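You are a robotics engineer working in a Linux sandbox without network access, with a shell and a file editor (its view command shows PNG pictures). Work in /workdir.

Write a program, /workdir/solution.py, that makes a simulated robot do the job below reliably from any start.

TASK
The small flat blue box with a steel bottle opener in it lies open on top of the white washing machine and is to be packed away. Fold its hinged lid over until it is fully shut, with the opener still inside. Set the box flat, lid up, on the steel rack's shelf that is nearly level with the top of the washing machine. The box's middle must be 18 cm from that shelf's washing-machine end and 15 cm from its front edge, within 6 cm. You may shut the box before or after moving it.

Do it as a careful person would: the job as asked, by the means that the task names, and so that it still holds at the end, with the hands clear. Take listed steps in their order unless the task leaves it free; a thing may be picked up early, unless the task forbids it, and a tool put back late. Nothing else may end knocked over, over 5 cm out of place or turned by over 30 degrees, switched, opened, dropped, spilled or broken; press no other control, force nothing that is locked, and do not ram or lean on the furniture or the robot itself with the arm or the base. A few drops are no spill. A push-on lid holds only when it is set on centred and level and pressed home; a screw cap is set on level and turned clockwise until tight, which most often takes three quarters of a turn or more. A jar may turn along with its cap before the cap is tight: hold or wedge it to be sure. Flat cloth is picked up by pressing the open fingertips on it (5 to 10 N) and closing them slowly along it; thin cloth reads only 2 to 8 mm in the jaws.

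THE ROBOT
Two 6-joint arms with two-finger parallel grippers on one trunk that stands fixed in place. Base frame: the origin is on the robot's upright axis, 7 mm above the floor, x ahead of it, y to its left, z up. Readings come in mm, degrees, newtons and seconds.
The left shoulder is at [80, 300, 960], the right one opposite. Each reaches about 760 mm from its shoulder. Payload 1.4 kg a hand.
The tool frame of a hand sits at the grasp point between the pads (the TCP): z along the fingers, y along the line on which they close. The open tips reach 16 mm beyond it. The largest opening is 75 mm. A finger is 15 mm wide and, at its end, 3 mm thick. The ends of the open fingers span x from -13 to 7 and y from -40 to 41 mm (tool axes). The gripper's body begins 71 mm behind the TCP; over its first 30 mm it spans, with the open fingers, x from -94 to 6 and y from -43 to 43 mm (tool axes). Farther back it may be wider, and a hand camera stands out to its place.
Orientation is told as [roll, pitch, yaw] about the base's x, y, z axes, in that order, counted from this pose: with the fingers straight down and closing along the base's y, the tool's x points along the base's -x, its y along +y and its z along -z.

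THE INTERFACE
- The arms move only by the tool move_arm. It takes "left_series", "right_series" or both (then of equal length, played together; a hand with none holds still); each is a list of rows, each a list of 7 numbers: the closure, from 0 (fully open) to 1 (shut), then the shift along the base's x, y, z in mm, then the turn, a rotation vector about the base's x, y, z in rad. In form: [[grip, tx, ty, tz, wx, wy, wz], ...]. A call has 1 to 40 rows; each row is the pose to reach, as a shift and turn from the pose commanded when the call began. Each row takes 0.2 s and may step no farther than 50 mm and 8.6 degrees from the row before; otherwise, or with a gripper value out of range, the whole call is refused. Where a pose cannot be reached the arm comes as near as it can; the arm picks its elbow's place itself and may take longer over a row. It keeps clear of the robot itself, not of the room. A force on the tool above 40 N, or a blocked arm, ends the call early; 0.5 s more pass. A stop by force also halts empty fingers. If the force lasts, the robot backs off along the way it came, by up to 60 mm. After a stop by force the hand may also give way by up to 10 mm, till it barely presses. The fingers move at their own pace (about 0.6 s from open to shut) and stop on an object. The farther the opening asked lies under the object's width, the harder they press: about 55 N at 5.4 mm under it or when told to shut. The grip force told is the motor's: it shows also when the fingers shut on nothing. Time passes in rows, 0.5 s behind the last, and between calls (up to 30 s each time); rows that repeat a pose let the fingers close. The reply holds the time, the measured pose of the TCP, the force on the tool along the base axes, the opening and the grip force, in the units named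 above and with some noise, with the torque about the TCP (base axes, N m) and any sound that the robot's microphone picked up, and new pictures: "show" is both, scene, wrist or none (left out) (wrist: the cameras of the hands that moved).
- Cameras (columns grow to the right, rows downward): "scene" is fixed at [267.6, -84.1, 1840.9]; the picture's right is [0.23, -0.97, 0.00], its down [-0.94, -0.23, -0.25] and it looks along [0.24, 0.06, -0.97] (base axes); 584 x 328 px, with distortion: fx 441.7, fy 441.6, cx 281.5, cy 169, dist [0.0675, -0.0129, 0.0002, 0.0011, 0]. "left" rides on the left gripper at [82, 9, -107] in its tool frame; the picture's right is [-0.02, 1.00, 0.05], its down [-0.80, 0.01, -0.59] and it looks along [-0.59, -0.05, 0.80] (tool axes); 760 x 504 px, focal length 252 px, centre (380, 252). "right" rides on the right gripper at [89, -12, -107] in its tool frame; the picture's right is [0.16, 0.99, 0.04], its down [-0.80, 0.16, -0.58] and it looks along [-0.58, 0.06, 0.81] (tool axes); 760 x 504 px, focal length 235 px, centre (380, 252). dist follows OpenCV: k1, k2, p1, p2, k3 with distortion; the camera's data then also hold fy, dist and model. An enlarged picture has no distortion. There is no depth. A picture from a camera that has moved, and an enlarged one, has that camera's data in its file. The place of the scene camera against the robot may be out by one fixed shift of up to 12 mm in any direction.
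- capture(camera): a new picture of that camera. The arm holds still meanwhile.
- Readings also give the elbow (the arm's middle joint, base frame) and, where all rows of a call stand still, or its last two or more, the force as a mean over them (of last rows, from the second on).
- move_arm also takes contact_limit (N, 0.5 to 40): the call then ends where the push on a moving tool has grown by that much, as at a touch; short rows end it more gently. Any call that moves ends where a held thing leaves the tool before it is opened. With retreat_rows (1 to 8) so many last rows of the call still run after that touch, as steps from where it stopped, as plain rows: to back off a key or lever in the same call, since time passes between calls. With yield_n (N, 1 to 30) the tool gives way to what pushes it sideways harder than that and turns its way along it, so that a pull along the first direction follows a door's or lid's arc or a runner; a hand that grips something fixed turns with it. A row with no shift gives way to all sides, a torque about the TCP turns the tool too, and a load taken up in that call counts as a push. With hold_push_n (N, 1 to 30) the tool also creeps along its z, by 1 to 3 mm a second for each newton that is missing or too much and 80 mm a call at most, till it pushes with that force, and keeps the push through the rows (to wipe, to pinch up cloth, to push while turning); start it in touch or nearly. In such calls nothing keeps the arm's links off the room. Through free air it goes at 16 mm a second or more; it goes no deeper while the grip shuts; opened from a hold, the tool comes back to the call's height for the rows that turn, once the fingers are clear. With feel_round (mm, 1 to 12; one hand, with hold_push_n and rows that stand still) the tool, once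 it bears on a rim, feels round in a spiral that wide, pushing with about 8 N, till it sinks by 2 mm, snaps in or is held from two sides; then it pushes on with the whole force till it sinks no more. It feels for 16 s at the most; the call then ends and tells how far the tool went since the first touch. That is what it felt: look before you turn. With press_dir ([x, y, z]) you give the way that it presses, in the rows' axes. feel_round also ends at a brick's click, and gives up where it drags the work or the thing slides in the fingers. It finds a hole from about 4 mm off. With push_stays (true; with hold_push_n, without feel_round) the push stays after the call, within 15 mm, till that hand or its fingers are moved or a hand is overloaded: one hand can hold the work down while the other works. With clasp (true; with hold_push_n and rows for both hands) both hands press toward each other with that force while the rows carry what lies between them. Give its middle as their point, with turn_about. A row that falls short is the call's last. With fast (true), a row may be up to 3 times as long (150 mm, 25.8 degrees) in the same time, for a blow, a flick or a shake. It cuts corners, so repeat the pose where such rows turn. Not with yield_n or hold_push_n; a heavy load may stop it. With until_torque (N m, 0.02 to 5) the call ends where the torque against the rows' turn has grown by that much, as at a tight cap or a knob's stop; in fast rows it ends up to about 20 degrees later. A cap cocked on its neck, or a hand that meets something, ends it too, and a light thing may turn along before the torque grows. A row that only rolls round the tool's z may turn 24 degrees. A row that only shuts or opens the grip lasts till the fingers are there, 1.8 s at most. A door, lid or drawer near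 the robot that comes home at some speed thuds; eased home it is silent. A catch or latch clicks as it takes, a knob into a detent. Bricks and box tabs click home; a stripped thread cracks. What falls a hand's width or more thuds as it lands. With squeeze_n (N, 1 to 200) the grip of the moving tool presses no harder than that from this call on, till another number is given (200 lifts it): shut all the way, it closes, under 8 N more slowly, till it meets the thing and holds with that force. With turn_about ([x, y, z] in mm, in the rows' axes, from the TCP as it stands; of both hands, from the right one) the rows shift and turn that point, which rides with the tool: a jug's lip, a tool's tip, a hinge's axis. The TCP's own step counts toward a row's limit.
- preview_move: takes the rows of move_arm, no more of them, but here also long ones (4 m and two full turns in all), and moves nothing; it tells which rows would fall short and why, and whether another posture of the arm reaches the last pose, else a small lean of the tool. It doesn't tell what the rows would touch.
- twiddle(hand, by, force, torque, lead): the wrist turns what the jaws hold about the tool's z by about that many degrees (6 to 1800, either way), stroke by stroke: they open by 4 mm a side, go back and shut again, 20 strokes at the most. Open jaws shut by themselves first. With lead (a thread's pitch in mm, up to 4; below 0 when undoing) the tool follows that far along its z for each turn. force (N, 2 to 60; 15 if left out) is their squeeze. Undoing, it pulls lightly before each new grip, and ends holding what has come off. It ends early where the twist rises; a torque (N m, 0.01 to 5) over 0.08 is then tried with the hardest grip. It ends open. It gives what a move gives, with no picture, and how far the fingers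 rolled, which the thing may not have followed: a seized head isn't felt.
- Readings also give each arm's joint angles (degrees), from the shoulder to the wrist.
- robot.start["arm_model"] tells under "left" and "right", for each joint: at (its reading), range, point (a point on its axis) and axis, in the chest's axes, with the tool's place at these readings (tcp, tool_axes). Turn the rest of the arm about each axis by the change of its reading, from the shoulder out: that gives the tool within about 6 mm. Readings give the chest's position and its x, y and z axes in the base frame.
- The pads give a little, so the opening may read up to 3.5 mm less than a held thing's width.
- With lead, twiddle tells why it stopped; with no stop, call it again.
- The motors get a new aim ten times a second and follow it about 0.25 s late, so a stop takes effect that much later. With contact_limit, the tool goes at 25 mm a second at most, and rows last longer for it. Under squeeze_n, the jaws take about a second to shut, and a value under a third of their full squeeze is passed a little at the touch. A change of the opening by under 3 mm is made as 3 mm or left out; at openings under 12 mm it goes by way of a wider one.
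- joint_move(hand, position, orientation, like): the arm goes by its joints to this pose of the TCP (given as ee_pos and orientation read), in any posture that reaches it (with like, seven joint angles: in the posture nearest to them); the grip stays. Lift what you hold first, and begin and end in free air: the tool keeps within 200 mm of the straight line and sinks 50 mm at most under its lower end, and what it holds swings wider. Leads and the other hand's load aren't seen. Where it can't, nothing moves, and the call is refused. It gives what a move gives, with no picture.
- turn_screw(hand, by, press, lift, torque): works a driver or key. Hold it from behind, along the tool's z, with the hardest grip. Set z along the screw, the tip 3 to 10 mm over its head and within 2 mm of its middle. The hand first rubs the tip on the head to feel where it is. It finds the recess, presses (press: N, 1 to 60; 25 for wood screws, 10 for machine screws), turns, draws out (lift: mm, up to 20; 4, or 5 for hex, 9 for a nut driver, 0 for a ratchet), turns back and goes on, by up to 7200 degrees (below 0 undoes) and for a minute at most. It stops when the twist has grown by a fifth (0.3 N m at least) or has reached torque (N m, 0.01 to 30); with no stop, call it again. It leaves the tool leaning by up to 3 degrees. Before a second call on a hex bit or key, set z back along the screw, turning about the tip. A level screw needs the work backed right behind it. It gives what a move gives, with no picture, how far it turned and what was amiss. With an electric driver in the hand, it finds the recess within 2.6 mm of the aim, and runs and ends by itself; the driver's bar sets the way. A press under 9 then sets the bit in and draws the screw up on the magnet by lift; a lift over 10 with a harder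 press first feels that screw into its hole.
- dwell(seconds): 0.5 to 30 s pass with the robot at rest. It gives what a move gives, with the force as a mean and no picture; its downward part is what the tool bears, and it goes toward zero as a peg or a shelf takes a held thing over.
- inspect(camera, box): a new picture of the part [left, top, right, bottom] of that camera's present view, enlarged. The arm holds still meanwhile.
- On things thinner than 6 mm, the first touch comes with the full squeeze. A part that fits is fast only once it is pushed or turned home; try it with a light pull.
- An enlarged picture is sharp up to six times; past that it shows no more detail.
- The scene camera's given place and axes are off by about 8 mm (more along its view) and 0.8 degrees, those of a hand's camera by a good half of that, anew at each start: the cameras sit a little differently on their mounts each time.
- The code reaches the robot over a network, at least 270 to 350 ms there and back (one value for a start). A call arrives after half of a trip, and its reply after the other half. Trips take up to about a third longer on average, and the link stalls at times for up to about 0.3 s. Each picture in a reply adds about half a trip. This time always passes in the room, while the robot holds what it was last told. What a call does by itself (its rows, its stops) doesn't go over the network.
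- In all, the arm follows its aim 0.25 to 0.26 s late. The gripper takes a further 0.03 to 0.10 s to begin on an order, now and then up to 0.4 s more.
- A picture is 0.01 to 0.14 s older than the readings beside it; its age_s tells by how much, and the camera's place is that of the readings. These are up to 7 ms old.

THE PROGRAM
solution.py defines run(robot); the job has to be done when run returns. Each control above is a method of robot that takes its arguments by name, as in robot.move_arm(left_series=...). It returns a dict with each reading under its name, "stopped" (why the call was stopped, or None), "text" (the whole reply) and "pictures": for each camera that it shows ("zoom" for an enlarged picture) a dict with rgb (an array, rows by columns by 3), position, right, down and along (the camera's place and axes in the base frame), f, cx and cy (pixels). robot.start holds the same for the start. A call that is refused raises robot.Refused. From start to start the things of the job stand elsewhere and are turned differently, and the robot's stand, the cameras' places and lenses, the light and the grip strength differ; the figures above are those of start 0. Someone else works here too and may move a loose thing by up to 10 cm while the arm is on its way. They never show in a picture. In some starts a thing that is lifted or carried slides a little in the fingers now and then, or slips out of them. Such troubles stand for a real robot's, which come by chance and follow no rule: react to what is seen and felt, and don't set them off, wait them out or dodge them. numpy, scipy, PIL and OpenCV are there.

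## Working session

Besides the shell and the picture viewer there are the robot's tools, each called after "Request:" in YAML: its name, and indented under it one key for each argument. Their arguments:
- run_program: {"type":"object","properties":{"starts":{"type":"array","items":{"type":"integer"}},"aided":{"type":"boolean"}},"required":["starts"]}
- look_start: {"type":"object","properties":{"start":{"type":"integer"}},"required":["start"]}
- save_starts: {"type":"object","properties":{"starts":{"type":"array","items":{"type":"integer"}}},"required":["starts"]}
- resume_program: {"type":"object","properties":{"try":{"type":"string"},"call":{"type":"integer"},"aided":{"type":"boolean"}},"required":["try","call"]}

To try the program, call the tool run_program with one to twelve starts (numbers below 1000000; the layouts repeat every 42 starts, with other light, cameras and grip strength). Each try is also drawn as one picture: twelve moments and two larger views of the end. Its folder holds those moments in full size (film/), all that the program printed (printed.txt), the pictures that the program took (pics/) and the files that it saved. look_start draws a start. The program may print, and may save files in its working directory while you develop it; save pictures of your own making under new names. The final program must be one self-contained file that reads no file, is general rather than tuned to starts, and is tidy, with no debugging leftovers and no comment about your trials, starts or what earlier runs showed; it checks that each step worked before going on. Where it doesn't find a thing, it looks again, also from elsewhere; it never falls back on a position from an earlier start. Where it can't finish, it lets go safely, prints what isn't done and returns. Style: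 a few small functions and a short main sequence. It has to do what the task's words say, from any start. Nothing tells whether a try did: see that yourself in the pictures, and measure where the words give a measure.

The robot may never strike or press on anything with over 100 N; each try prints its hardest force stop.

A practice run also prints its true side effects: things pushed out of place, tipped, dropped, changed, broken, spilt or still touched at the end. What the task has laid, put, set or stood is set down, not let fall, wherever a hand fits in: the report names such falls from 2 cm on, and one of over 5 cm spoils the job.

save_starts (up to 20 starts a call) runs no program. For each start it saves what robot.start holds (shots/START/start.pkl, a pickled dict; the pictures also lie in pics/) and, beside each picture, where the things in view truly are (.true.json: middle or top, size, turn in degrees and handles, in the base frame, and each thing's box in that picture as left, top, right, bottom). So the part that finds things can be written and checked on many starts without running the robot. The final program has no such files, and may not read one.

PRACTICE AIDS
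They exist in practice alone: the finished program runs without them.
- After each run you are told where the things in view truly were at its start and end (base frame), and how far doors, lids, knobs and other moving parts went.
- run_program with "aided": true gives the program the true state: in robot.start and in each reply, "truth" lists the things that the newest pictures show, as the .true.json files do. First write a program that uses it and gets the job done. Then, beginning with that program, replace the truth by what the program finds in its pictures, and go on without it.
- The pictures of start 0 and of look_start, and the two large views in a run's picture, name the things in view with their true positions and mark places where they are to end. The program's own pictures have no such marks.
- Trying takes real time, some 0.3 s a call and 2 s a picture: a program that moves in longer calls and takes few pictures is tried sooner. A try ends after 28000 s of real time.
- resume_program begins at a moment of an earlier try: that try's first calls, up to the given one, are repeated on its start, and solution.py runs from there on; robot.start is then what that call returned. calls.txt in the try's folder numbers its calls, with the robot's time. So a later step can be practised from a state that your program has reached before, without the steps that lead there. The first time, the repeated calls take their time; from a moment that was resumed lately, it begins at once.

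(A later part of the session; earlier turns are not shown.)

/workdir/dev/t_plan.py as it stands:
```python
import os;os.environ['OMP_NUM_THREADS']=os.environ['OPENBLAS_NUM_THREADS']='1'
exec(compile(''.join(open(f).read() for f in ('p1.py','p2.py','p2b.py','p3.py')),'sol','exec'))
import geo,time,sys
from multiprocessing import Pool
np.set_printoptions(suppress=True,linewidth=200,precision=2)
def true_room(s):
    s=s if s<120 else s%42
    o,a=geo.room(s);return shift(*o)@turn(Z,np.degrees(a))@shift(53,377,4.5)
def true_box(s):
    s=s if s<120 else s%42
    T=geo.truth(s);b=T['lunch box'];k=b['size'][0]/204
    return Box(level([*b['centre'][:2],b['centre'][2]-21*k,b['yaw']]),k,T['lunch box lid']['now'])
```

Request:
run_program:
  starts: [159,160,161,162,163,164,165,166,167]
  aided: true

```text
start 159: the program ran to its end; ended at 182 s after 47 calls; force stops 0; side effects: none; picture: runs/023_start159/film.png
truly, at the start (base frame, mm): lunch box middle [493.0, -249.0, 879.0], turned 40.0 degrees; lunch box lid middle [451.0, -199.0, 974.0], turned to 71.3 degrees (shut 0.0, open 105.0); washing machine program dial middle [310.0, -394.0, 785.0], turned to 0.0 degrees (shut 0.0, open 315.0); bottle opener middle [513.0, -272.0, 865.0], turned 40.0 degrees; washing machine power button middle [309.0, -550.0, 769.0], slid to -0.0 (shut 0.0, open 2.0); washing machine soap drawer middle [411.0, -219.0, 778.0], slid to 0.0 (shut 0.0, open 200.0); glasses case middle [551.0, -559.0, 878.0], turned -39.0 degrees; washing machine start button middle [303.0, -654.0, 769.0], slid to -0.0 (shut 0.0, open 2.0); blue hot box upper catch middle [287.0, 135.0, 524.0], turned to -0.0 degrees (shut 0.0, open 90.0); washing machine door middle [317.0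, -402.0, 451.0], turned to 0.0 degrees (shut 0.0, open 130.0)
truly, at the end (base frame, mm): lunch box middle [567.0, 111.0, 809.0], turned 56.0 degrees; lunch box lid middle [569.0, 109.0, 853.0], turned to -0.0 degrees (shut 0.0, open 105.0); washing machine power button middle [309.0, -550.0, 769.0], slid to -0.0 (shut 0.0, open 2.0); washing machine program dial middle [310.0, -394.0, 785.0], turned to 0.0 degrees (shut 0.0, open 315.0); washing machine start button middle [303.0, -654.0, 769.0], slid to -0.0 (shut 0.0, open 2.0)
truly, parts that move: lunch box lid turns from 0 (shut) to 105 (open) degrees: 71.3 at the start, -0 to 105 on the way, -0 at the end; washing machine program dial turns from 0 (shut) to 315 (open) degrees: 0 at the start, 0 to 0 on the way, 0 at the end; washing machine power button slides from 0 (shut) to 2 (open) mm: -0 at the start, -0 to -0 on the way, -0 at the end; washing machine soap drawer slides from 0 (shut) to 200 (open) mm: 0 at the start, 0 to 0 on the way, 0 at the end; washing machine start button slides from 0 (shut) to 2 (open) mm: -0 at the start, -0 to -0 on the way, -0 at the end; blue hot box upper catch turns from 0 (shut) to 90 (open) degrees: -0 at the start, -0 to -0 on the way, -0 at the end; washing machine door turns from 0 (shut) to 130 (open) degrees: 0 at the start, 0 to 0 on the way, 0 at the end
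Done

start 160: the program ran to its end; ended at 198 s after 57 calls; force stops 0; side effects: none; picture: runs/023_start160/film.png
truly, at the start (base frame, mm): lunch box middle [541.0, -133.0, 876.0], turned -50.0 degrees; lunch box lid middle [597.0, -85.0, 976.0], turned to 75.0 degrees (shut 0.0, open 105.0); washing machine program dial middle [312.0, -327.0, 781.0], turned to 0.0 degrees (shut 0.0, open 315.0); bottle opener middle [519.0, -153.0, 860.0], turned -50.0 degrees; washing machine soap drawer middle [382.0, -138.0, 774.0], slid to 0.0 (shut 0.0, open 200.0); washing machine power button middle [338.0, -480.0, 765.0], slid to -0.0 (shut 0.0, open 2.0); glasses case middle [689.0, -482.0, 873.0], turned -45.0 degrees; blue hot box upper catch middle [199.0, 190.0, 519.0], turned to -0.0 degrees (shut 0.0, open 90.0); washing machine door middle [321.0, -334.0, 446.0], turned to 0.0 degrees (shut 0.0, open 130.0)
truly, at the end (base frame, mm): lunch box middle [466.0, 201.0, 806.0], turned -24.0 degrees; lunch box lid middle [465.0, 198.0, 851.0], turned to -0.0 degrees (shut 0.0, open 105.0); washing machine power button middle [338.0, -480.0, 765.0], slid to -0.0 (shut 0.0, open 2.0); washing machine program dial middle [312.0, -327.0, 781.0], turned to 0.0 degrees (shut 0.0, open 315.0); washing machine start button middle [350.0, -585.0, 765.0], slid to -0.0 (shut 0.0, open 2.0)
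truly, parts that move: lunch box lid turns from 0 (shut) to 105 (open) degrees: 75 at the start, -0 to 105 on the way, -0 at the end; washing machine program dial turns from 0 (shut) to 315 (open) degrees: 0 at the start, 0 to 0 on the way, 0 at the end; washing machine soap drawer slides from 0 (shut) to 200 (open) mm: 0 at the start, 0 to 0 on the way, 0 at the end; washing machine power button slides from 0 (shut) to 2 (open) mm: -0 at the start, -0 to -0 on the way, -0 at the end; blue hot box upper catch turns from 0 (shut) to 90 (open) degrees: -0 at the start, -0 to -0 on the way, -0 at the end; washing machine door turns from 0 (shut) to 130 (open) degrees: 0 at the start, 0 to 0 on the way, 0 at the end; washing machine start button slides from 0 (shut) to 2 (open) mm: -0 at the start, -0 to -0 on the way, -0 at the end
Done

start 161: the program ran to its end; ended at 206 s after 42 calls; force stops 0; side effects: none; picture: runs/023_start161/film.png
truly, at the start (base frame, mm): lunch box middle [697.0, -193.0, 867.0], turned 128.0 degrees; hire rack lower shelf top [882.0, 957.0, 776.0], turned -94.0 degrees; lunch box lid middle [640.0, -238.0, 966.0], turned to 75.0 degrees (shut 0.0, open 105.0); washing machine program dial middle [485.0, -336.0, 773.0], turned to 0.0 degrees (shut 0.0, open 315.0); washing machine power button middle [483.0, -491.0, 757.0], slid to -0.0 (shut 0.0, open 2.0); washing machine soap drawer middle [588.0, -161.0, 766.0], slid to 0.0 (shut 0.0, open 200.0); washing machine start button middle [477.0, -596.0, 757.0], slid to -0.0 (shut 0.0, open 2.0); bottle opener middle [721.0, -175.0, 852.0], turned 128.0 degrees; blue hot box upper catch middle [466.0, 194.0, 511.0], turned to -0.0 degrees (shut 0.0, open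 90.0)
truly, at the end (base frame, mm): lunch box middle [698.0, -193.0, 867.0], turned 128.0 degrees; hire rack lower shelf top [882.0, 957.0, 776.0], turned -94.0 degrees; lunch box lid middle [699.0, -192.0, 916.0], turned to 2.6 degrees (shut 0.0, open 105.0); washing machine program dial middle [485.0, -336.0, 773.0], turned to 0.0 degrees (shut 0.0, open 315.0); washing machine soap drawer middle [588.0, -161.0, 766.0], slid to 0.0 (shut 0.0, open 200.0); washing machine power button middle [483.0, -491.0, 757.0], slid to -0.0 (shut 0.0, open 2.0)
truly, parts that move: lunch box lid turns from 0 (shut) to 105 (open) degrees: 75 at the start, 2.6 to 75 on the way, 2.6 at the end; washing machine program dial turns from 0 (shut) to 315 (open) degrees: 0 at the start, 0 to 0 on the way, 0 at the end; washing machine power button slides from 0 (shut) to 2 (open) mm: -0 at the start, -0 to -0 on the way, -0 at the end; washing machine soap drawer slides from 0 (shut) to 200 (open) mm: 0 at the start, 0 to 0 on the way, 0 at the end; washing machine start button slides from 0 (shut) to 2 (open) mm: -0 at the start, -0 to -0 on the way, -0 at the end; blue hot box upper catch turns from 0 (shut) to 90 (open) degrees: -0 at the start, -0 to -0 on the way, -0 at the end; tumble dryer water tank slides from 0 (shut) to 200 (open) mm: 0 at the start, 0 to 0 on the way, 0 at the end
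Looking again: the box doesn't look as it should.
Looking again: the lid is out of reach.
Looking again: the box is not to be found.
Looking again: the lid is out of reach.

start 162: the program ran to its end; ended at 269 s after 76 calls; force stops 0; side effects: none; picture: runs/023_start162/film.png
truly, at the start (base frame, mm): lunch box middle [497.0, -186.0, 868.0], turned 126.0 degrees; lunch box lid middle [398.0, -256.0, 963.0], turned to 105.0 degrees (shut 0.0, open 105.0); washing machine program dial middle [310.0, -336.0, 771.0], turned to 0.0 degrees (shut 0.0, open 315.0); washing machine power button middle [333.0, -489.0, 755.0], slid to -0.0 (shut 0.0, open 2.0); washing machine start button middle [344.0, -594.0, 755.0], slid to -0.0 (shut 0.0, open 2.0); glasses case middle [644.0, -472.0, 866.0], turned -46.0 degrees; bottle opener middle [521.0, -168.0, 851.0], turned 126.0 degrees; washing machine soap drawer middle [384.0, -147.0, 764.0], slid to 0.0 (shut 0.0, open 200.0); tumble dryer water tank middle [419.0, -804.0, 763.0], slid to 0.0 (shut 0.0, open 200.0); washing machine door middle [319.0, -342.0, 437.0], turned to 0.0 degrees (shut 0.0, open 130.0)
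truly, at the end (base frame, mm): lunch box middle [480.0, 215.0, 798.0], turned 138.0 degrees; lunch box lid middle [482.0, 217.0, 847.0], turned to -0.0 degrees (shut 0.0, open 105.0); washing machine program dial middle [310.0, -336.0, 771.0], turned to 0.0 degrees (shut 0.0, open 315.0)
truly, parts that move: lunch box lid turns from 0 (shut) to 105 (open) degrees: 105 at the start, -0 to 105 on the way, -0 at the end; washing machine program dial turns from 0 (shut) to 315 (open) degrees: 0 at the start, 0 to 0 on the way, 0 at the end; washing machine power button slides from 0 (shut) to 2 (open) mm: -0 at the start, -0 to -0 on the way, -0 at the end; washing machine start button slides from 0 (shut) to 2 (open) mm: -0 at the start, -0 to -0 on the way, -0 at the end; washing machine soap drawer slides from 0 (shut) to 200 (open) mm: 0 at the start, 0 to 0 on the way, 0 at the end; tumble dryer water tank slides from 0 (shut) to 200 (open) mm: 0 at the start, 0 to 0 on the way, 0 at the end; washing machine door turns from 0 (shut) to 130 (open) degrees: 0 at the start, 0 to 0 on the way, 0 at the end; blue hot box upper catch turns from 0 (shut) to 90 (open) degrees: -0 at the start, -0 to -0 on the way, -0 at the end
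Looking again: the right arm stopped short (stopped in row 9 (right hand): the held thing left the tool; the commanded pose is now the measured one).
Done

start 163: the program ran to its end; ended at 214 s after 56 calls; force stops 0; side effects: none; picture: runs/023_start163/film.png
truly, at the start (base frame, mm): lunch box middle [545.0, -250.0, 864.0], turned 74.0 degrees; lunch box lid middle [479.0, -230.0, 957.0], turned to 75.0 degrees (shut 0.0, open 105.0); washing machine program dial middle [345.0, -342.0, 770.0], turned to 0.0 degrees (shut 0.0, open 315.0); washing machine soap drawer middle [430.0, -158.0, 763.0], slid to 0.0 (shut 0.0, open 200.0); washing machine power button middle [360.0, -497.0, 754.0], slid to -0.0 (shut 0.0, open 2.0); bottle opener middle [574.0, -258.0, 849.0], turned 74.0 degrees; washing machine start button middle [364.0, -602.0, 754.0], slid to -0.0 (shut 0.0, open 2.0); glasses case middle [650.0, -519.0, 862.0], turned -33.0 degrees; blue hot box upper catch middle [272.0, 182.0, 508.0], turned to -0.0 degrees (shut 0.0, open 90.0)
truly, at the end (base frame, mm): lunch box middle [535.0, 196.0, 794.0], turned 66.0 degrees; lunch box lid middle [537.0, 195.0, 836.0], turned to -0.0 degrees (shut 0.0, open 105.0); washing machine start button middle [364.0, -602.0, 754.0], slid to -0.0 (shut 0.0, open 2.0); washing machine program dial middle [345.0, -342.0, 770.0], turned to 0.0 degrees (shut 0.0, open 315.0)
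truly, parts that move: lunch box lid turns from 0 (shut) to 105 (open) degrees: 75 at the start, -0 to 105 on the way, -0 at the end; washing machine program dial turns from 0 (shut) to 315 (open) degrees: 0 at the start, 0 to 0 on the way, 0 at the end; washing machine soap drawer slides from 0 (shut) to 200 (open) mm: 0 at the start, 0 to 0 on the way, 0 at the end; washing machine power button slides from 0 (shut) to 2 (open) mm: -0 at the start, -0 to -0 on the way, -0 at the end; washing machine start button slides from 0 (shut) to 2 (open) mm: -0 at the start, -0 to -0 on the way, -0 at the end; blue hot box upper catch turns from 0 (shut) to 90 (open) degrees: -0 at the start, -0 to -0 on the way, -0 at the end
Done

start 164: the program ran to its end; ended at 256 s after 72 calls; force stops 0; side effects: none; picture: runs/023_start164/film.png
truly, at the start (base frame, mm): lunch box middle [528.0, 267.0, 871.0], turned 5.0 degrees; lunch box lid middle [521.0, 336.0, 965.0], turned to 75.0 degrees (shut 0.0, open 105.0); washing machine program dial middle [542.0, 73.0, 777.0], turned to 0.0 degrees (shut 0.0, open 315.0); blue hot box upper catch middle [113.0, 384.0, 515.0], turned to -0.0 degrees (shut 0.0, open 90.0)
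truly, at the end (base frame, mm): lunch box middle [260.0, 568.0, 801.0], turned 25.0 degrees; lunch box lid middle [261.0, 566.0, 843.0], turned to -0.0 degrees (shut 0.0, open 105.0); bottle opener middle [274.0, 543.0, 786.0], turned 26.0 degrees
truly, parts that move: lunch box lid turns from 0 (shut) to 105 (open) degrees: 75 at the start, -0 to 105 on the way, -0 at the end; washing machine program dial turns from 0 (shut) to 315 (open) degrees: 0 at the start, 0 to 0 on the way, 0 at the end; blue hot box upper catch turns from 0 (shut) to 90 (open) degrees: -0 at the start, -0 to -0 on the way, -0 at the end; washing machine soap drawer slides from 0 (shut) to 200 (open) mm: 0 at the start, 0 to 0 on the way, 0 at the end; washing machine power button slides from 0 (shut) to 2 (open) mm: -0 at the start, -0 to -0 on the way, -0 at the end; washing machine start button slides from 0 (shut) to 2 (open) mm: -0 at the start, -0 to -0 on the way, -0 at the end; tumble dryer water tank slides from 0 (shut) to 200 (open) mm: 0 at the start, 0 to 0 on the way, 0 at the end; tumble dryer program dial turns from 0 (shut) to 315 (open) degrees: 0 at the start, 0 to 0 on the way, 0 at the end
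Done

start 165: the program ran to its end; ended at 313 s after 84 calls; force stops 0; side effects: none; picture: runs/023_start165/film.png
truly, at the start (base frame, mm): lunch box middle [593.0, -248.0, 870.0], turned 131.0 degrees; lunch box lid middle [541.0, -294.0, 964.0], turned to 75.0 degrees (shut 0.0, open 105.0); washing machine program dial middle [395.0, -407.0, 776.0], turned to 0.0 degrees (shut 0.0, open 315.0); washing machine soap drawer middle [468.0, -219.0, 769.0], slid to 0.0 (shut 0.0, open 200.0); washing machine power button middle [418.0, -561.0, 760.0], slid to -0.0 (shut 0.0, open 2.0); bottle opener middle [615.0, -228.0, 855.0], turned 131.0 degrees; washing machine start button middle [429.0, -665.0, 760.0], slid to -0.0 (shut 0.0, open 2.0); blue hot box upper catch middle [290.0, 112.0, 514.0], turned to -0.0 degrees (shut 0.0, open 90.0)
truly, at the end (base frame, mm): lunch box middle [551.0, 116.0, 800.0], turned 78.0 degrees; lunch box lid middle [554.0, 116.0, 842.0], turned to -0.0 degrees (shut 0.0, open 105.0); washing machine program dial middle [395.0, -407.0, 776.0], turned to 0.0 degrees (shut 0.0, open 315.0); washing machine power button middle [418.0, -561.0, 760.0], slid to -0.0 (shut 0.0, open 2.0)
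truly, parts that move: lunch box lid turns from 0 (shut) to 105 (open) degrees: 75 at the start, -0 to 105 on the way, -0 at the end; washing machine program dial turns from 0 (shut) to 315 (open) degrees: 0 at the start, 0 to 0 on the way, 0 at the end; washing machine soap drawer slides from 0 (shut) to 200 (open) mm: 0 at the start, 0 to 0 on the way, 0 at the end; washing machine power button slides from 0 (shut) to 2 (open) mm: -0 at the start, -0 to -0 on the way, -0 at the end; washing machine start button slides from 0 (shut) to 2 (open) mm: -0 at the start, -0 to -0 on the way, -0 at the end; blue hot box upper catch turns from 0 (shut) to 90 (open) degrees: -0 at the start, -0 to -0 on the way, -0 at the end
Done

start 166: the program ran to its end; ended at 208 s after 54 calls; force stops 0; side effects: none; picture: runs/023_start166/film.png
truly, at the start (base frame, mm): lunch box middle [565.0, -177.0, 861.0], turned 96.0 degrees; lunch box lid middle [494.0, -185.0, 957.0], turned to 75.0 degrees (shut 0.0, open 105.0); washing machine program dial middle [407.0, -347.0, 767.0], turned to 0.0 degrees (shut 0.0, open 315.0); washing machine soap drawer middle [477.0, -158.0, 760.0], slid to 0.0 (shut 0.0, open 200.0); washing machine power button middle [433.0, -500.0, 751.0], slid to -0.0 (shut 0.0, open 2.0); bottle opener middle [594.0, -174.0, 846.0], turned 96.0 degrees; washing machine start button middle [445.0, -605.0, 751.0], slid to -0.0 (shut 0.0, open 2.0); blue hot box upper catch middle [294.0, 170.0, 505.0], turned to -0.0 degrees (shut 0.0, open 90.0)
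truly, at the end (base frame, mm): lunch box middle [567.0, 191.0, 791.0], turned 69.0 degrees; lunch box lid middle [569.0, 190.0, 835.0], turned to -0.0 degrees (shut 0.0, open 105.0); washing machine power button middle [433.0, -500.0, 751.0], slid to -0.0 (shut 0.0, open 2.0); washing machine program dial middle [407.0, -347.0, 767.0], turned to 0.0 degrees (shut 0.0, open 315.0)
truly, parts that move: lunch box lid turns from 0 (shut) to 105 (open) degrees: 75 at the start, -0 to 105 on the way, -0 at the end; washing machine program dial turns from 0 (shut) to 315 (open) degrees: 0 at the start, 0 to 0 on the way, 0 at the end; washing machine soap drawer slides from 0 (shut) to 200 (open) mm: 0 at the start, 0 to 0 on the way, 0 at the end; washing machine power button slides from 0 (shut) to 2 (open) mm: -0 at the start, -0 to -0 on the way, -0 at the end; washing machine start button slides from 0 (shut) to 2 (open) mm: -0 at the start, -0 to -0 on the way, -0 at the end; blue hot box upper catch turns from 0 (shut) to 90 (open) degrees: -0 at the start, -0 to -0 on the way, -0 at the end
Done

start 167: the program ran to its end; ended at 26 s after 4 calls; force stops 0; side effects: none; picture: runs/023_start167/film.png
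truly, at the start (base frame, mm): lunch box middle [519.0, 237.0, 860.0], turned 132.0 degrees; lunch box lid middle [468.0, 191.0, 953.0], turned to 75.0 degrees (shut 0.0, open 105.0); washing machine soap drawer middle [450.0, 260.0, 760.0], slid to 0.0 (shut 0.0, open 200.0); bottle opener middle [541.0, 258.0, 846.0], turned 132.0 degrees; washing machine program dial middle [529.0, 74.0, 767.0], turned to 0.0 degrees (shut 0.0, open 315.0); washing machine power button middle [653.0, -20.0, 751.0], slid to -0.0 (shut 0.0, open 2.0)
truly, at the end (base frame, mm): lunch box middle [519.0, 238.0, 860.0], turned 132.0 degrees; lunch box lid middle [520.0, 239.0, 906.0], turned to 2.6 degrees (shut 0.0, open 105.0); washing machine soap drawer middle [450.0, 260.0, 760.0], slid to 0.0 (shut 0.0, open 200.0); washing machine program dial middle [529.0, 74.0, 767.0], turned to 0.0 degrees (shut 0.0, open 315.0); washing machine power button middle [653.0, -20.0, 751.0], slid to -0.0 (shut 0.0, open 2.0)
truly, parts that move: lunch box lid turns from 0 (shut) to 105 (open) degrees: 75 at the start, 2.6 to 75 on the way, 2.6 at the end; washing machine soap drawer slides from 0 (shut) to 200 (open) mm: 0 at the start, 0 to 0 on the way, 0 at the end; washing machine program dial turns from 0 (shut) to 315 (open) degrees: 0 at the start, 0 to 0 on the way, 0 at the end; washing machine power button slides from 0 (shut) to 2 (open) mm: -0 at the start, -0 to -0 on the way, -0 at the end
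Looking again: the left arm stopped short (stopped in row 10 (left hand): the arm was blocked (forearm on something outside); the commanded pose is now the measured one).
Looking again: the left arm stopped short (stopped in row 9 (left hand): the arm was blocked (forearm on something outside); the commanded pose is now the measured one).
Looking again: the left arm stopped short (stopped in row 9 (left hand): the arm was blocked (forearm on something outside); the commanded pose is now the measured one).
Looking again: the left arm stopped short (stopped in row 9 (left hand): the arm was blocked (forearm on something outside); the commanded pose is now the measured one).
```

```bash
cd /workdir/dev && python rep.py 023 | grep -v '^   tilt'; grep -l leant ../runs/023*/log.txt
```

```text
159 roomerr [ 0.7 -4.4 -7.9 -0.3] end [165. 142.  -1.  59.] -0.0 legs ['rlid'] min match 0.65
160 roomerr [  1.1 -10.8  -6.2  -0.7] end [151. 130.  -1. -31.] -0.0 legs ['llid'] min match 0.48
161 roomerr [-8.1 -8.3 -2.2  0.5] end [ 140. -221.   68.  132.] 2.6 legs [] min match 0.36
162 roomerr [-2.3 -5.1 -2.4  0.3] end [159. 155.  -1. 132.] -0.0 legs ['rlid', 'lwall'] min match 0.63
   moved free at call 30 [-13.  82.   0. -11.] lid 0
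163 roomerr [ 0.4 -3.3  2.3  0.2] end [147. 153.  -1.  64.] -0.0 legs ['rlid'] min match 0.73
164 roomerr [-5.5 -0.7 -6.8  0.4] end [119. 162.  -0. -23.] -0.0 legs ['lwall', 'llid'] min match 0.48
   moved free at call 55 [-5.  3.  0. -7.] lid 0
165 roomerr [ -2.9 -11.   -3.    0.3] end [144. 128.  -1.  72.] -0.0 legs ['rlid', 'llid'] min match 0.57
166 roomerr [ 6.9  1.8 -5.7  0.3] end [158. 139.  -1.  62.] -0.0 legs ['rlid'] min match 0.46
167 roomerr [ 488.6 -478.5    4.9  -44.7] end [  56. -263.   68.   82.] 2.6 legs [] min match 0
../runs/023_start167/log.txt
```

```bash
cd /workdir/dev && ls && wc -l p*.py && cat build.sh && cat p1.py p2.py
```

```text
R.pkl
X.npy
body.py
build.sh
cal016.pkl
e1.py
e2.py
e3.py
geo.py
k2.py
kin.py
lg
looks.py
m1.png
m2.png
mock.py
mont.py
ov.py
p1.py
p2.py
p2_old.py
p2b.py
p3.py
p4.py
plog.py
probe1.py
rect.py
rep.py
room.log
show.py
t_a.py
t_blue.py
t_box.py
t_cal.py
t_cov.py
t_d.py
t_e.py
t_f.py
t_hand.py
t_hold.py
t_inhand.py
t_low.py
t_m.py
t_mask.py
t_ov.py
t_plan.py
t_plan2.py
t_rep.py
t_rep2.py
t_room.py
t_room2.py
t_room3.py
t_search.py
t_tab.py
t_track.py
t_white.py
tr.py
v1.py
v2.py
v3.py
  122 p1.py
  146 p2.py
  186 p2_old.py
  140 p2b.py
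  347 p3.py
  338 p4.py
   46 plog.py
   28 probe1.py
 1353 total
#!/bin/bash
# build.sh [final]
cd /workdir/dev
if [ "$1" = final ]; then cat p1.py p2.py p2b.py p3.py p4.py | grep -v '#D$' > ../solution.py
else cat p1.py p2.py p2b.py p3.py p4.py plog.py > ../solution.py; fi
python -c "compile(open('../solution.py').read(),'s','exec')"
"""Packs the blue box away on the steel rack.

Shut, the box is too thick for the jaws. So it is carried open, past the rack's post, and set
down on the way for a new grip where one grip doesn't reach. On the shelf its lid is folded over
and pressed till the catch clicks. The robot looks at the box before every step.

Lengths are in mm and angles in degrees. Poses are 4 x 4 matrices in the base frame. Most
functions take whole arrays of poses or of joint angles.
"""
import itertools
from contextlib import suppress
from dataclasses import dataclass, replace
from operator import attrgetter, itemgetter

import cv2
import numpy as np
from numpy.linalg import inv, norm
from scipy.ndimage import map_coordinates
from scipy.optimize import least_squares, minimize
from scipy.sparse.csgraph import dijkstra
from scipy.spatial.transform import Rotation

X, Y, Z = 0, 1, 2
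RNG = np.random.default_rng(0)

# The furniture as blocks (two opposite corners) in the room's frame, whose origin is the shelf's
# front corner at the washing machine's end, with x toward the wall and y along the shelf.
MACHINE_TOP, MACHINE_SEAM = 70, 45
FURNITURE = np.array([
    [[0, -30, -770], [30, 0, 1000]],                # the rack's front post
    [[0, 0, -37], [500, 1880, 0]],                  # the shelf
    [[-52, -680, -770], [500, -80, MACHINE_TOP]],   # the washing machine
    [[0, 0, 546], [500, 1880, 583]],                # the shelf above
    [[199, -1270, 525], [500, -98, 1250]]], float)  # the wall cupboard
OBSTACLES = np.array([
    [[-5, -35, -770], [35, 5, 1000]],               # the front post, with room to spare
    *FURNITURE[1:],
    [[458, -42, -770], [512, 12, 1000]],            # the rear post
    [[500, -1300, -770], [600, 1880, 1250]],        # the wall
    [[-95, -680, -770], [-52, -100, 30]],           # the machine's controls
    [[60, -1300, -770], [500, -435, 125]],          # what lies on the machine's far side
    [[0, 600, 0], [508, 1880, 300]]], float)        # what stands farther along the shelf
POST = FURNITURE[0, :, :2].mean(0)
SHELF_HEIGHT = 780                                  # roughly; where the search for it begins
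GOAL = np.array([150., 180 - 30, 0])                # the shelf's end is in line with its posts

# The box at size 1, from the middle of its underside, with x along the hinge and y toward it.
HALF_LENGTH, HALF_WIDTH, RIM, TOP, CORNER = 102, 67, 42, 72, 26
HINGE = np.array([0, 69, 43.3])
WIDE_OPEN = 105


class Setback(Exception):
    """A step has not worked."""


# ---------------------------------------------------------------- geometry

def turn(axis, angle):
    i, j = (axis + 1) % 3, (axis + 2) % 3
    pose = np.tile(np.eye(4), np.shape(angle) + (1, 1))
    pose[..., i, i] = pose[..., j, j] = np.cos(np.radians(angle))
    pose[..., j, i] = np.sin(np.radians(angle))
    pose[..., i, j] = -pose[..., j, i]
    return pose


def shift(x, y, z):
    pose = np.tile(np.eye(4), np.broadcast(x, y, z).shape + (1, 1))
    pose[..., X, 3], pose[..., Y, 3], pose[..., Z, 3] = x, y, z
    return pose


def about(point, rotation):
    return shift(*point) @ rotation @ shift(*-point)


def apply(pose, points):
    return points @ np.swapaxes(pose[..., :3, :3], -1, -2) + pose[..., None, :3, 3]


def level(place):
    """The level pose of a place (x, y, z, yaw)."""
    x, y, z, yaw = np.moveaxis(np.asarray(place, float), -1, 0)
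    return shift(x, y, z) @ turn(Z, yaw)


def place_of(pose):
    return np.r_[pose[:3, 3], np.degrees(np.arctan2(pose[Y, X], pose[X, X]))]


def grid(*values):
    return np.array(list(itertools.product(*map(np.atleast_1d, values))), float)


def along(path, shares, scale=1):
    """The points at these shares of a path's length."""
    lengths = np.r_[0, np.cumsum(norm(np.diff(path / scale, axis=0), axis=1) + 1e-9)]
    return np.transpose([np.interp(shares, lengths / lengths[-1], column) for column in path.T])


def wrap(angle):
    return (angle + 180) % 360 - 180


@dataclass
class Box:
    pose: np.ndarray
    size: float
    lid: float

    def lid_pose(self):
        """The frame that turns with the lid and is the box's own when it is shut."""
        return self.pose @ about(HINGE * self.size, turn(X, -self.lid))

    def points(self, of_base, of_lid):
        return apply(self.pose, of_base * self.size), apply(self.lid_pose(), of_lid * self.size)

    def is_like(self, other):
        return norm((self.pose - other.pose) * [100, 0, 0, 1]) < 30 and abs(self.lid - other.lid) < 12


# ---------------------------------------------------------------- seeing

def shot(reply, camera):
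    """A camera's picture, with how far its data may be off: by shifts, and by turns about a pivot."""
    picture = reply["pictures"][camera]
    if camera not in SIDES:
        return {**picture, "errors": np.repeat([9, 0.6], 3), "pivot": picture["position"], "fingers": []}
    tool, pad = tool_pose(camera, joints_of(camera, reply)), reply[camera + "_gripper_width"] / 2
    finger = np.r_[grid((-13, 7), pad, 16), grid((-75, 5), (pad, pad + 28), (-50, -80))]
    return {**picture, "errors": np.repeat([7, 2.5], 3), "pivot": tool[:3, 3],
            "fingers": [apply(tool, finger * [1, sign, 1]) for sign in (-1, 1)]}


def project(picture, points):
    """The pixels at which points show."""
    x, y, depth = ((points - picture["position"]) @ picture[a] for a in ("right", "down", "along"))
    x, y = x / np.maximum(depth, 1), y / np.maximum(depth, 1)
    k1, k2 = picture.get("dist", (0, 0))[:2]
    r2 = np.minimum(x * x + y * y, 2)
    scale = picture["f"] * (1 + k1 * r2 + k2 * r2 * r2)
    return np.stack([picture["cx"] + scale * x, picture["cy"] + scale * y], -1)


def rays(picture, pixels):
    sideways = (pixels - [picture["cx"], picture["cy"]]) / picture["f"]
    return sideways @ np.array([picture["right"], picture["down"]]) + picture["along"]


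def camera_error(picture, shares):
    """How things seem moved where a camera is off by these shares of its errors."""
    x, y, z, roll, pitch, yaw = picture["errors"] * shares
    return shift(x, y, z) @ about(picture["pivot"], turn(X, roll) @ turn(Y, pitch) @ turn(Z, yaw))


def furniture_marks():
    """Points on the furniture, each with what shows there: an edge along x, y or z, or else
    something light (+) or dark (-)."""
    marks = [grid(range(-45, 60, 20), range(-670, -80, 45), MACHINE_TOP, 0, 0, 0, 0.5),
             grid(range(-45, 400, 25), (-120, -100, -88), MACHINE_TOP, 0, 0, 0, 0.5),
             grid(range(-45, 400, 25), (-72, -60, -45), MACHINE_TOP, 0, 0, 0, -0.5),
             grid(-52, range(-670, -80, 20), MACHINE_SEAM, 0, 1, 0, 0)]
    for block, axis in itertools.product(FURNITURE, (X, Y, Z)):
        spans = [np.arange(*block[:, a], 20) if a == axis else block[:, a] for a in (X, Y, Z)]
        marks.append(grid(*spans, *np.eye(4)[axis]))
    marks = np.concatenate(marks)
    return marks[((marks[:, :3] > [-99, -700, -400]) & (marks[:, :3] < [520, 1000, 700])).all(1)]


MARKS = furniture_marks()


def marks_in_view(eye):
    """The marks on outlines and tops that the furniture leaves in view from a place in the room."""
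    points = MARKS[:, None, None, :3]
    ends = (FURNITURE + [[0.01], [-0.01]] - points) / (eye - points + 1e-6)
    behind = np.where(np.isin(points[..., 0, Z], (0, MACHINE_SEAM, MACHINE_TOP)), 0, -0.01)
    return MARKS[(ends.min(2).max(-1).clip(behind) >= ends.max(2).min(-1).clip(None, 1)).all(1)]


class View:
    """What a picture shows of the furniture."""

    def __init__(self, picture):
        on_hand = bool(picture["fingers"])
        self.picture, self.slack = picture, 2 if on_hand else 1
        grey = cv2.GaussianBlur(np.log(np.float32(picture["rgb"]).mean(-1) + 15), (0, 0), 0.8)
        down, right = np.gradient(grey)
        off = np.arctan2(down, right) - np.radians(np.arange(0, 181, 15), dtype="f")[:, None, None]
        edges = np.tanh(np.sqrt(np.hypot(down, right) / 0.08)) * (np.sin(off) ** 16 - 0.2)
        light = np.tanh((grey - np.percentile(grey, 88) + 0.4) / 0.3) * (not on_hand)
        self.sharp, self.soft = (np.array([cv2.GaussianBlur(m, (0, 0), blur) for m in (*edges, light)])
                                 for blur in (0.7, 10 if on_hand else 3.5))

    def pixels(self, marks, rooms):
        """Where marks show, and how far and which way a millimetre of their edge runs."""
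        pixels = project(self.picture, apply(rooms, marks[:, :3]))
        return pixels, project(self.picture, apply(rooms, marks[:, :3] + marks[:, 3:6])) - pixels

    @staticmethod
    def evidence(maps, marks, pixels, run):
        """How well the picture bears out each mark."""
        layer = np.where(marks[:, 6], 13, np.degrees(np.arctan2(run[..., 1], run[..., 0])) % 180 / 15)
        length = np.minimum(3 * norm(run, axis=-1), 1.5) * (1 + (marks[:, Z] == MACHINE_TOP))
        found = map_coordinates(maps, np.broadcast_arrays(layer, pixels[..., 1], pixels[..., 0]), order=1)
        return (marks[:, 6] + length) * found

    def scores(self, rooms, rough=False):
        maps, every = (self.soft, 3) if rough else (self.sharp, 1)
        eyes, scores = apply(inv(rooms), self.picture["position"][None])[:, 0], np.zeros(len(rooms))
        for cell in np.unique(eyes // 80, axis=0):
            near = (eyes // 80 == cell).all(1)
            marks = marks_in_view(eyes[near].mean(0))[::every]
            scores[near] = self.evidence(maps, marks, *self.pixels(marks, rooms[near])).sum(-1)
        return scores

    def nearest_edges(self, room, reach):
        """Pairs the room's edges with the picture's. Gives a function: their offsets for a room."""
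        marks = marks_in_view(apply(inv(room), self.picture["position"]))
        marks = marks[marks[:, 6] == 0]
        pixels, run = self.pixels(marks, room)
        along = run / (norm(run, axis=1, keepdims=True) + 1e-9)
        across, steps = along[:, ::-1] * [1, -1], np.arange(-reach, reach + 0.1, 1 / 3)[:, None]
        pixels = pixels + self.slack * steps[..., None] * across
        found = np.mean([self.evidence(self.sharp, marks, pixels + k * along, run) for k in range(-4, 5, 2)], 0)
        found *= np.exp(-(steps / reach) ** 2 / 2)
        clear = np.flatnonzero(found.max(0) > 0.15)
        points, pixels, across = marks[clear, :3], pixels[found.argmax(0)[clear], clear], across[clear]
        return lambda room: ((project(self.picture, apply(room, points)) - pixels) * across).sum(1) / self.slack


def fit_room(views, guess):
    """Moves the room, and each camera within its errors, till the edges meet.
    Gives a score, the room's frame and the scene camera's error."""
    def poses(x):
        room = level(place_of(guess) * [1, 1, 0, 1] + [0, 0, SHELF_HEIGHT, 0] + x[:4] * [99, 99, 10, 9])
        return room, [camera_error(view.picture, e) for view, e in zip(views, x[4:].reshape(-1, 6))]

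    def costs(x, reach, edges):
        room, errors = poses(x)
        off = np.concatenate([offsets(error @ room) for offsets, error in zip(edges, errors)])
        return np.r_[off / np.hypot(1, 3 * off / reach), (2 + reach / 2) * x]

    x = np.zeros(4 + 6 * len(views))
    room, errors = poses(x)
    for reach in (14, 11, 8, 6, 4, 3):
        edges = [view.nearest_edges(error @ room, reach) for view, error in zip(views, errors)]
        x = least_squares(costs, x, args=(reach, edges), max_nfev=5).x
        room, errors = poses(x)
    score = sum(view.scores(error @ room[None])[0] for view, error in zip(views, errors))
    return score - x @ x, room, errors[0]


def find_room(reply):
    """Gives the room's frame and the scene camera's error."""
    views = [View(shot(reply, name)) for name in ("scene", "left", "right")]
    stands = level(grid(range(-700, -200, 20), range(-400, 250, 20), -SHELF_HEIGHT, range(-66, 67, 3)))
    rooms = inv(stands[(apply(stands, grid(100, (-400, 400), 0))[..., X] < 0).all(-1)])
    scores, fits = sum(view.slack ** 1.5 * view.scores(rooms, rough=True) for view in views), []
    for _ in range(5):
        room = rooms[scores.argmax()]
        scores[norm((rooms - room) * [400, 0, 0, 1], axis=(1, 2)) < 35] = -np.inf
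        fits.append(fit_room(views, room))
    for _ in range(12):
        room = max(fits, key=itemgetter(0))[1]
        fits.append(fit_room(views, room @ level(RNG.normal(0, [8, 8, 0, 2]))))
    return max(fits, key=itemgetter(0)), [round(f[0]) for f in fits], views
```

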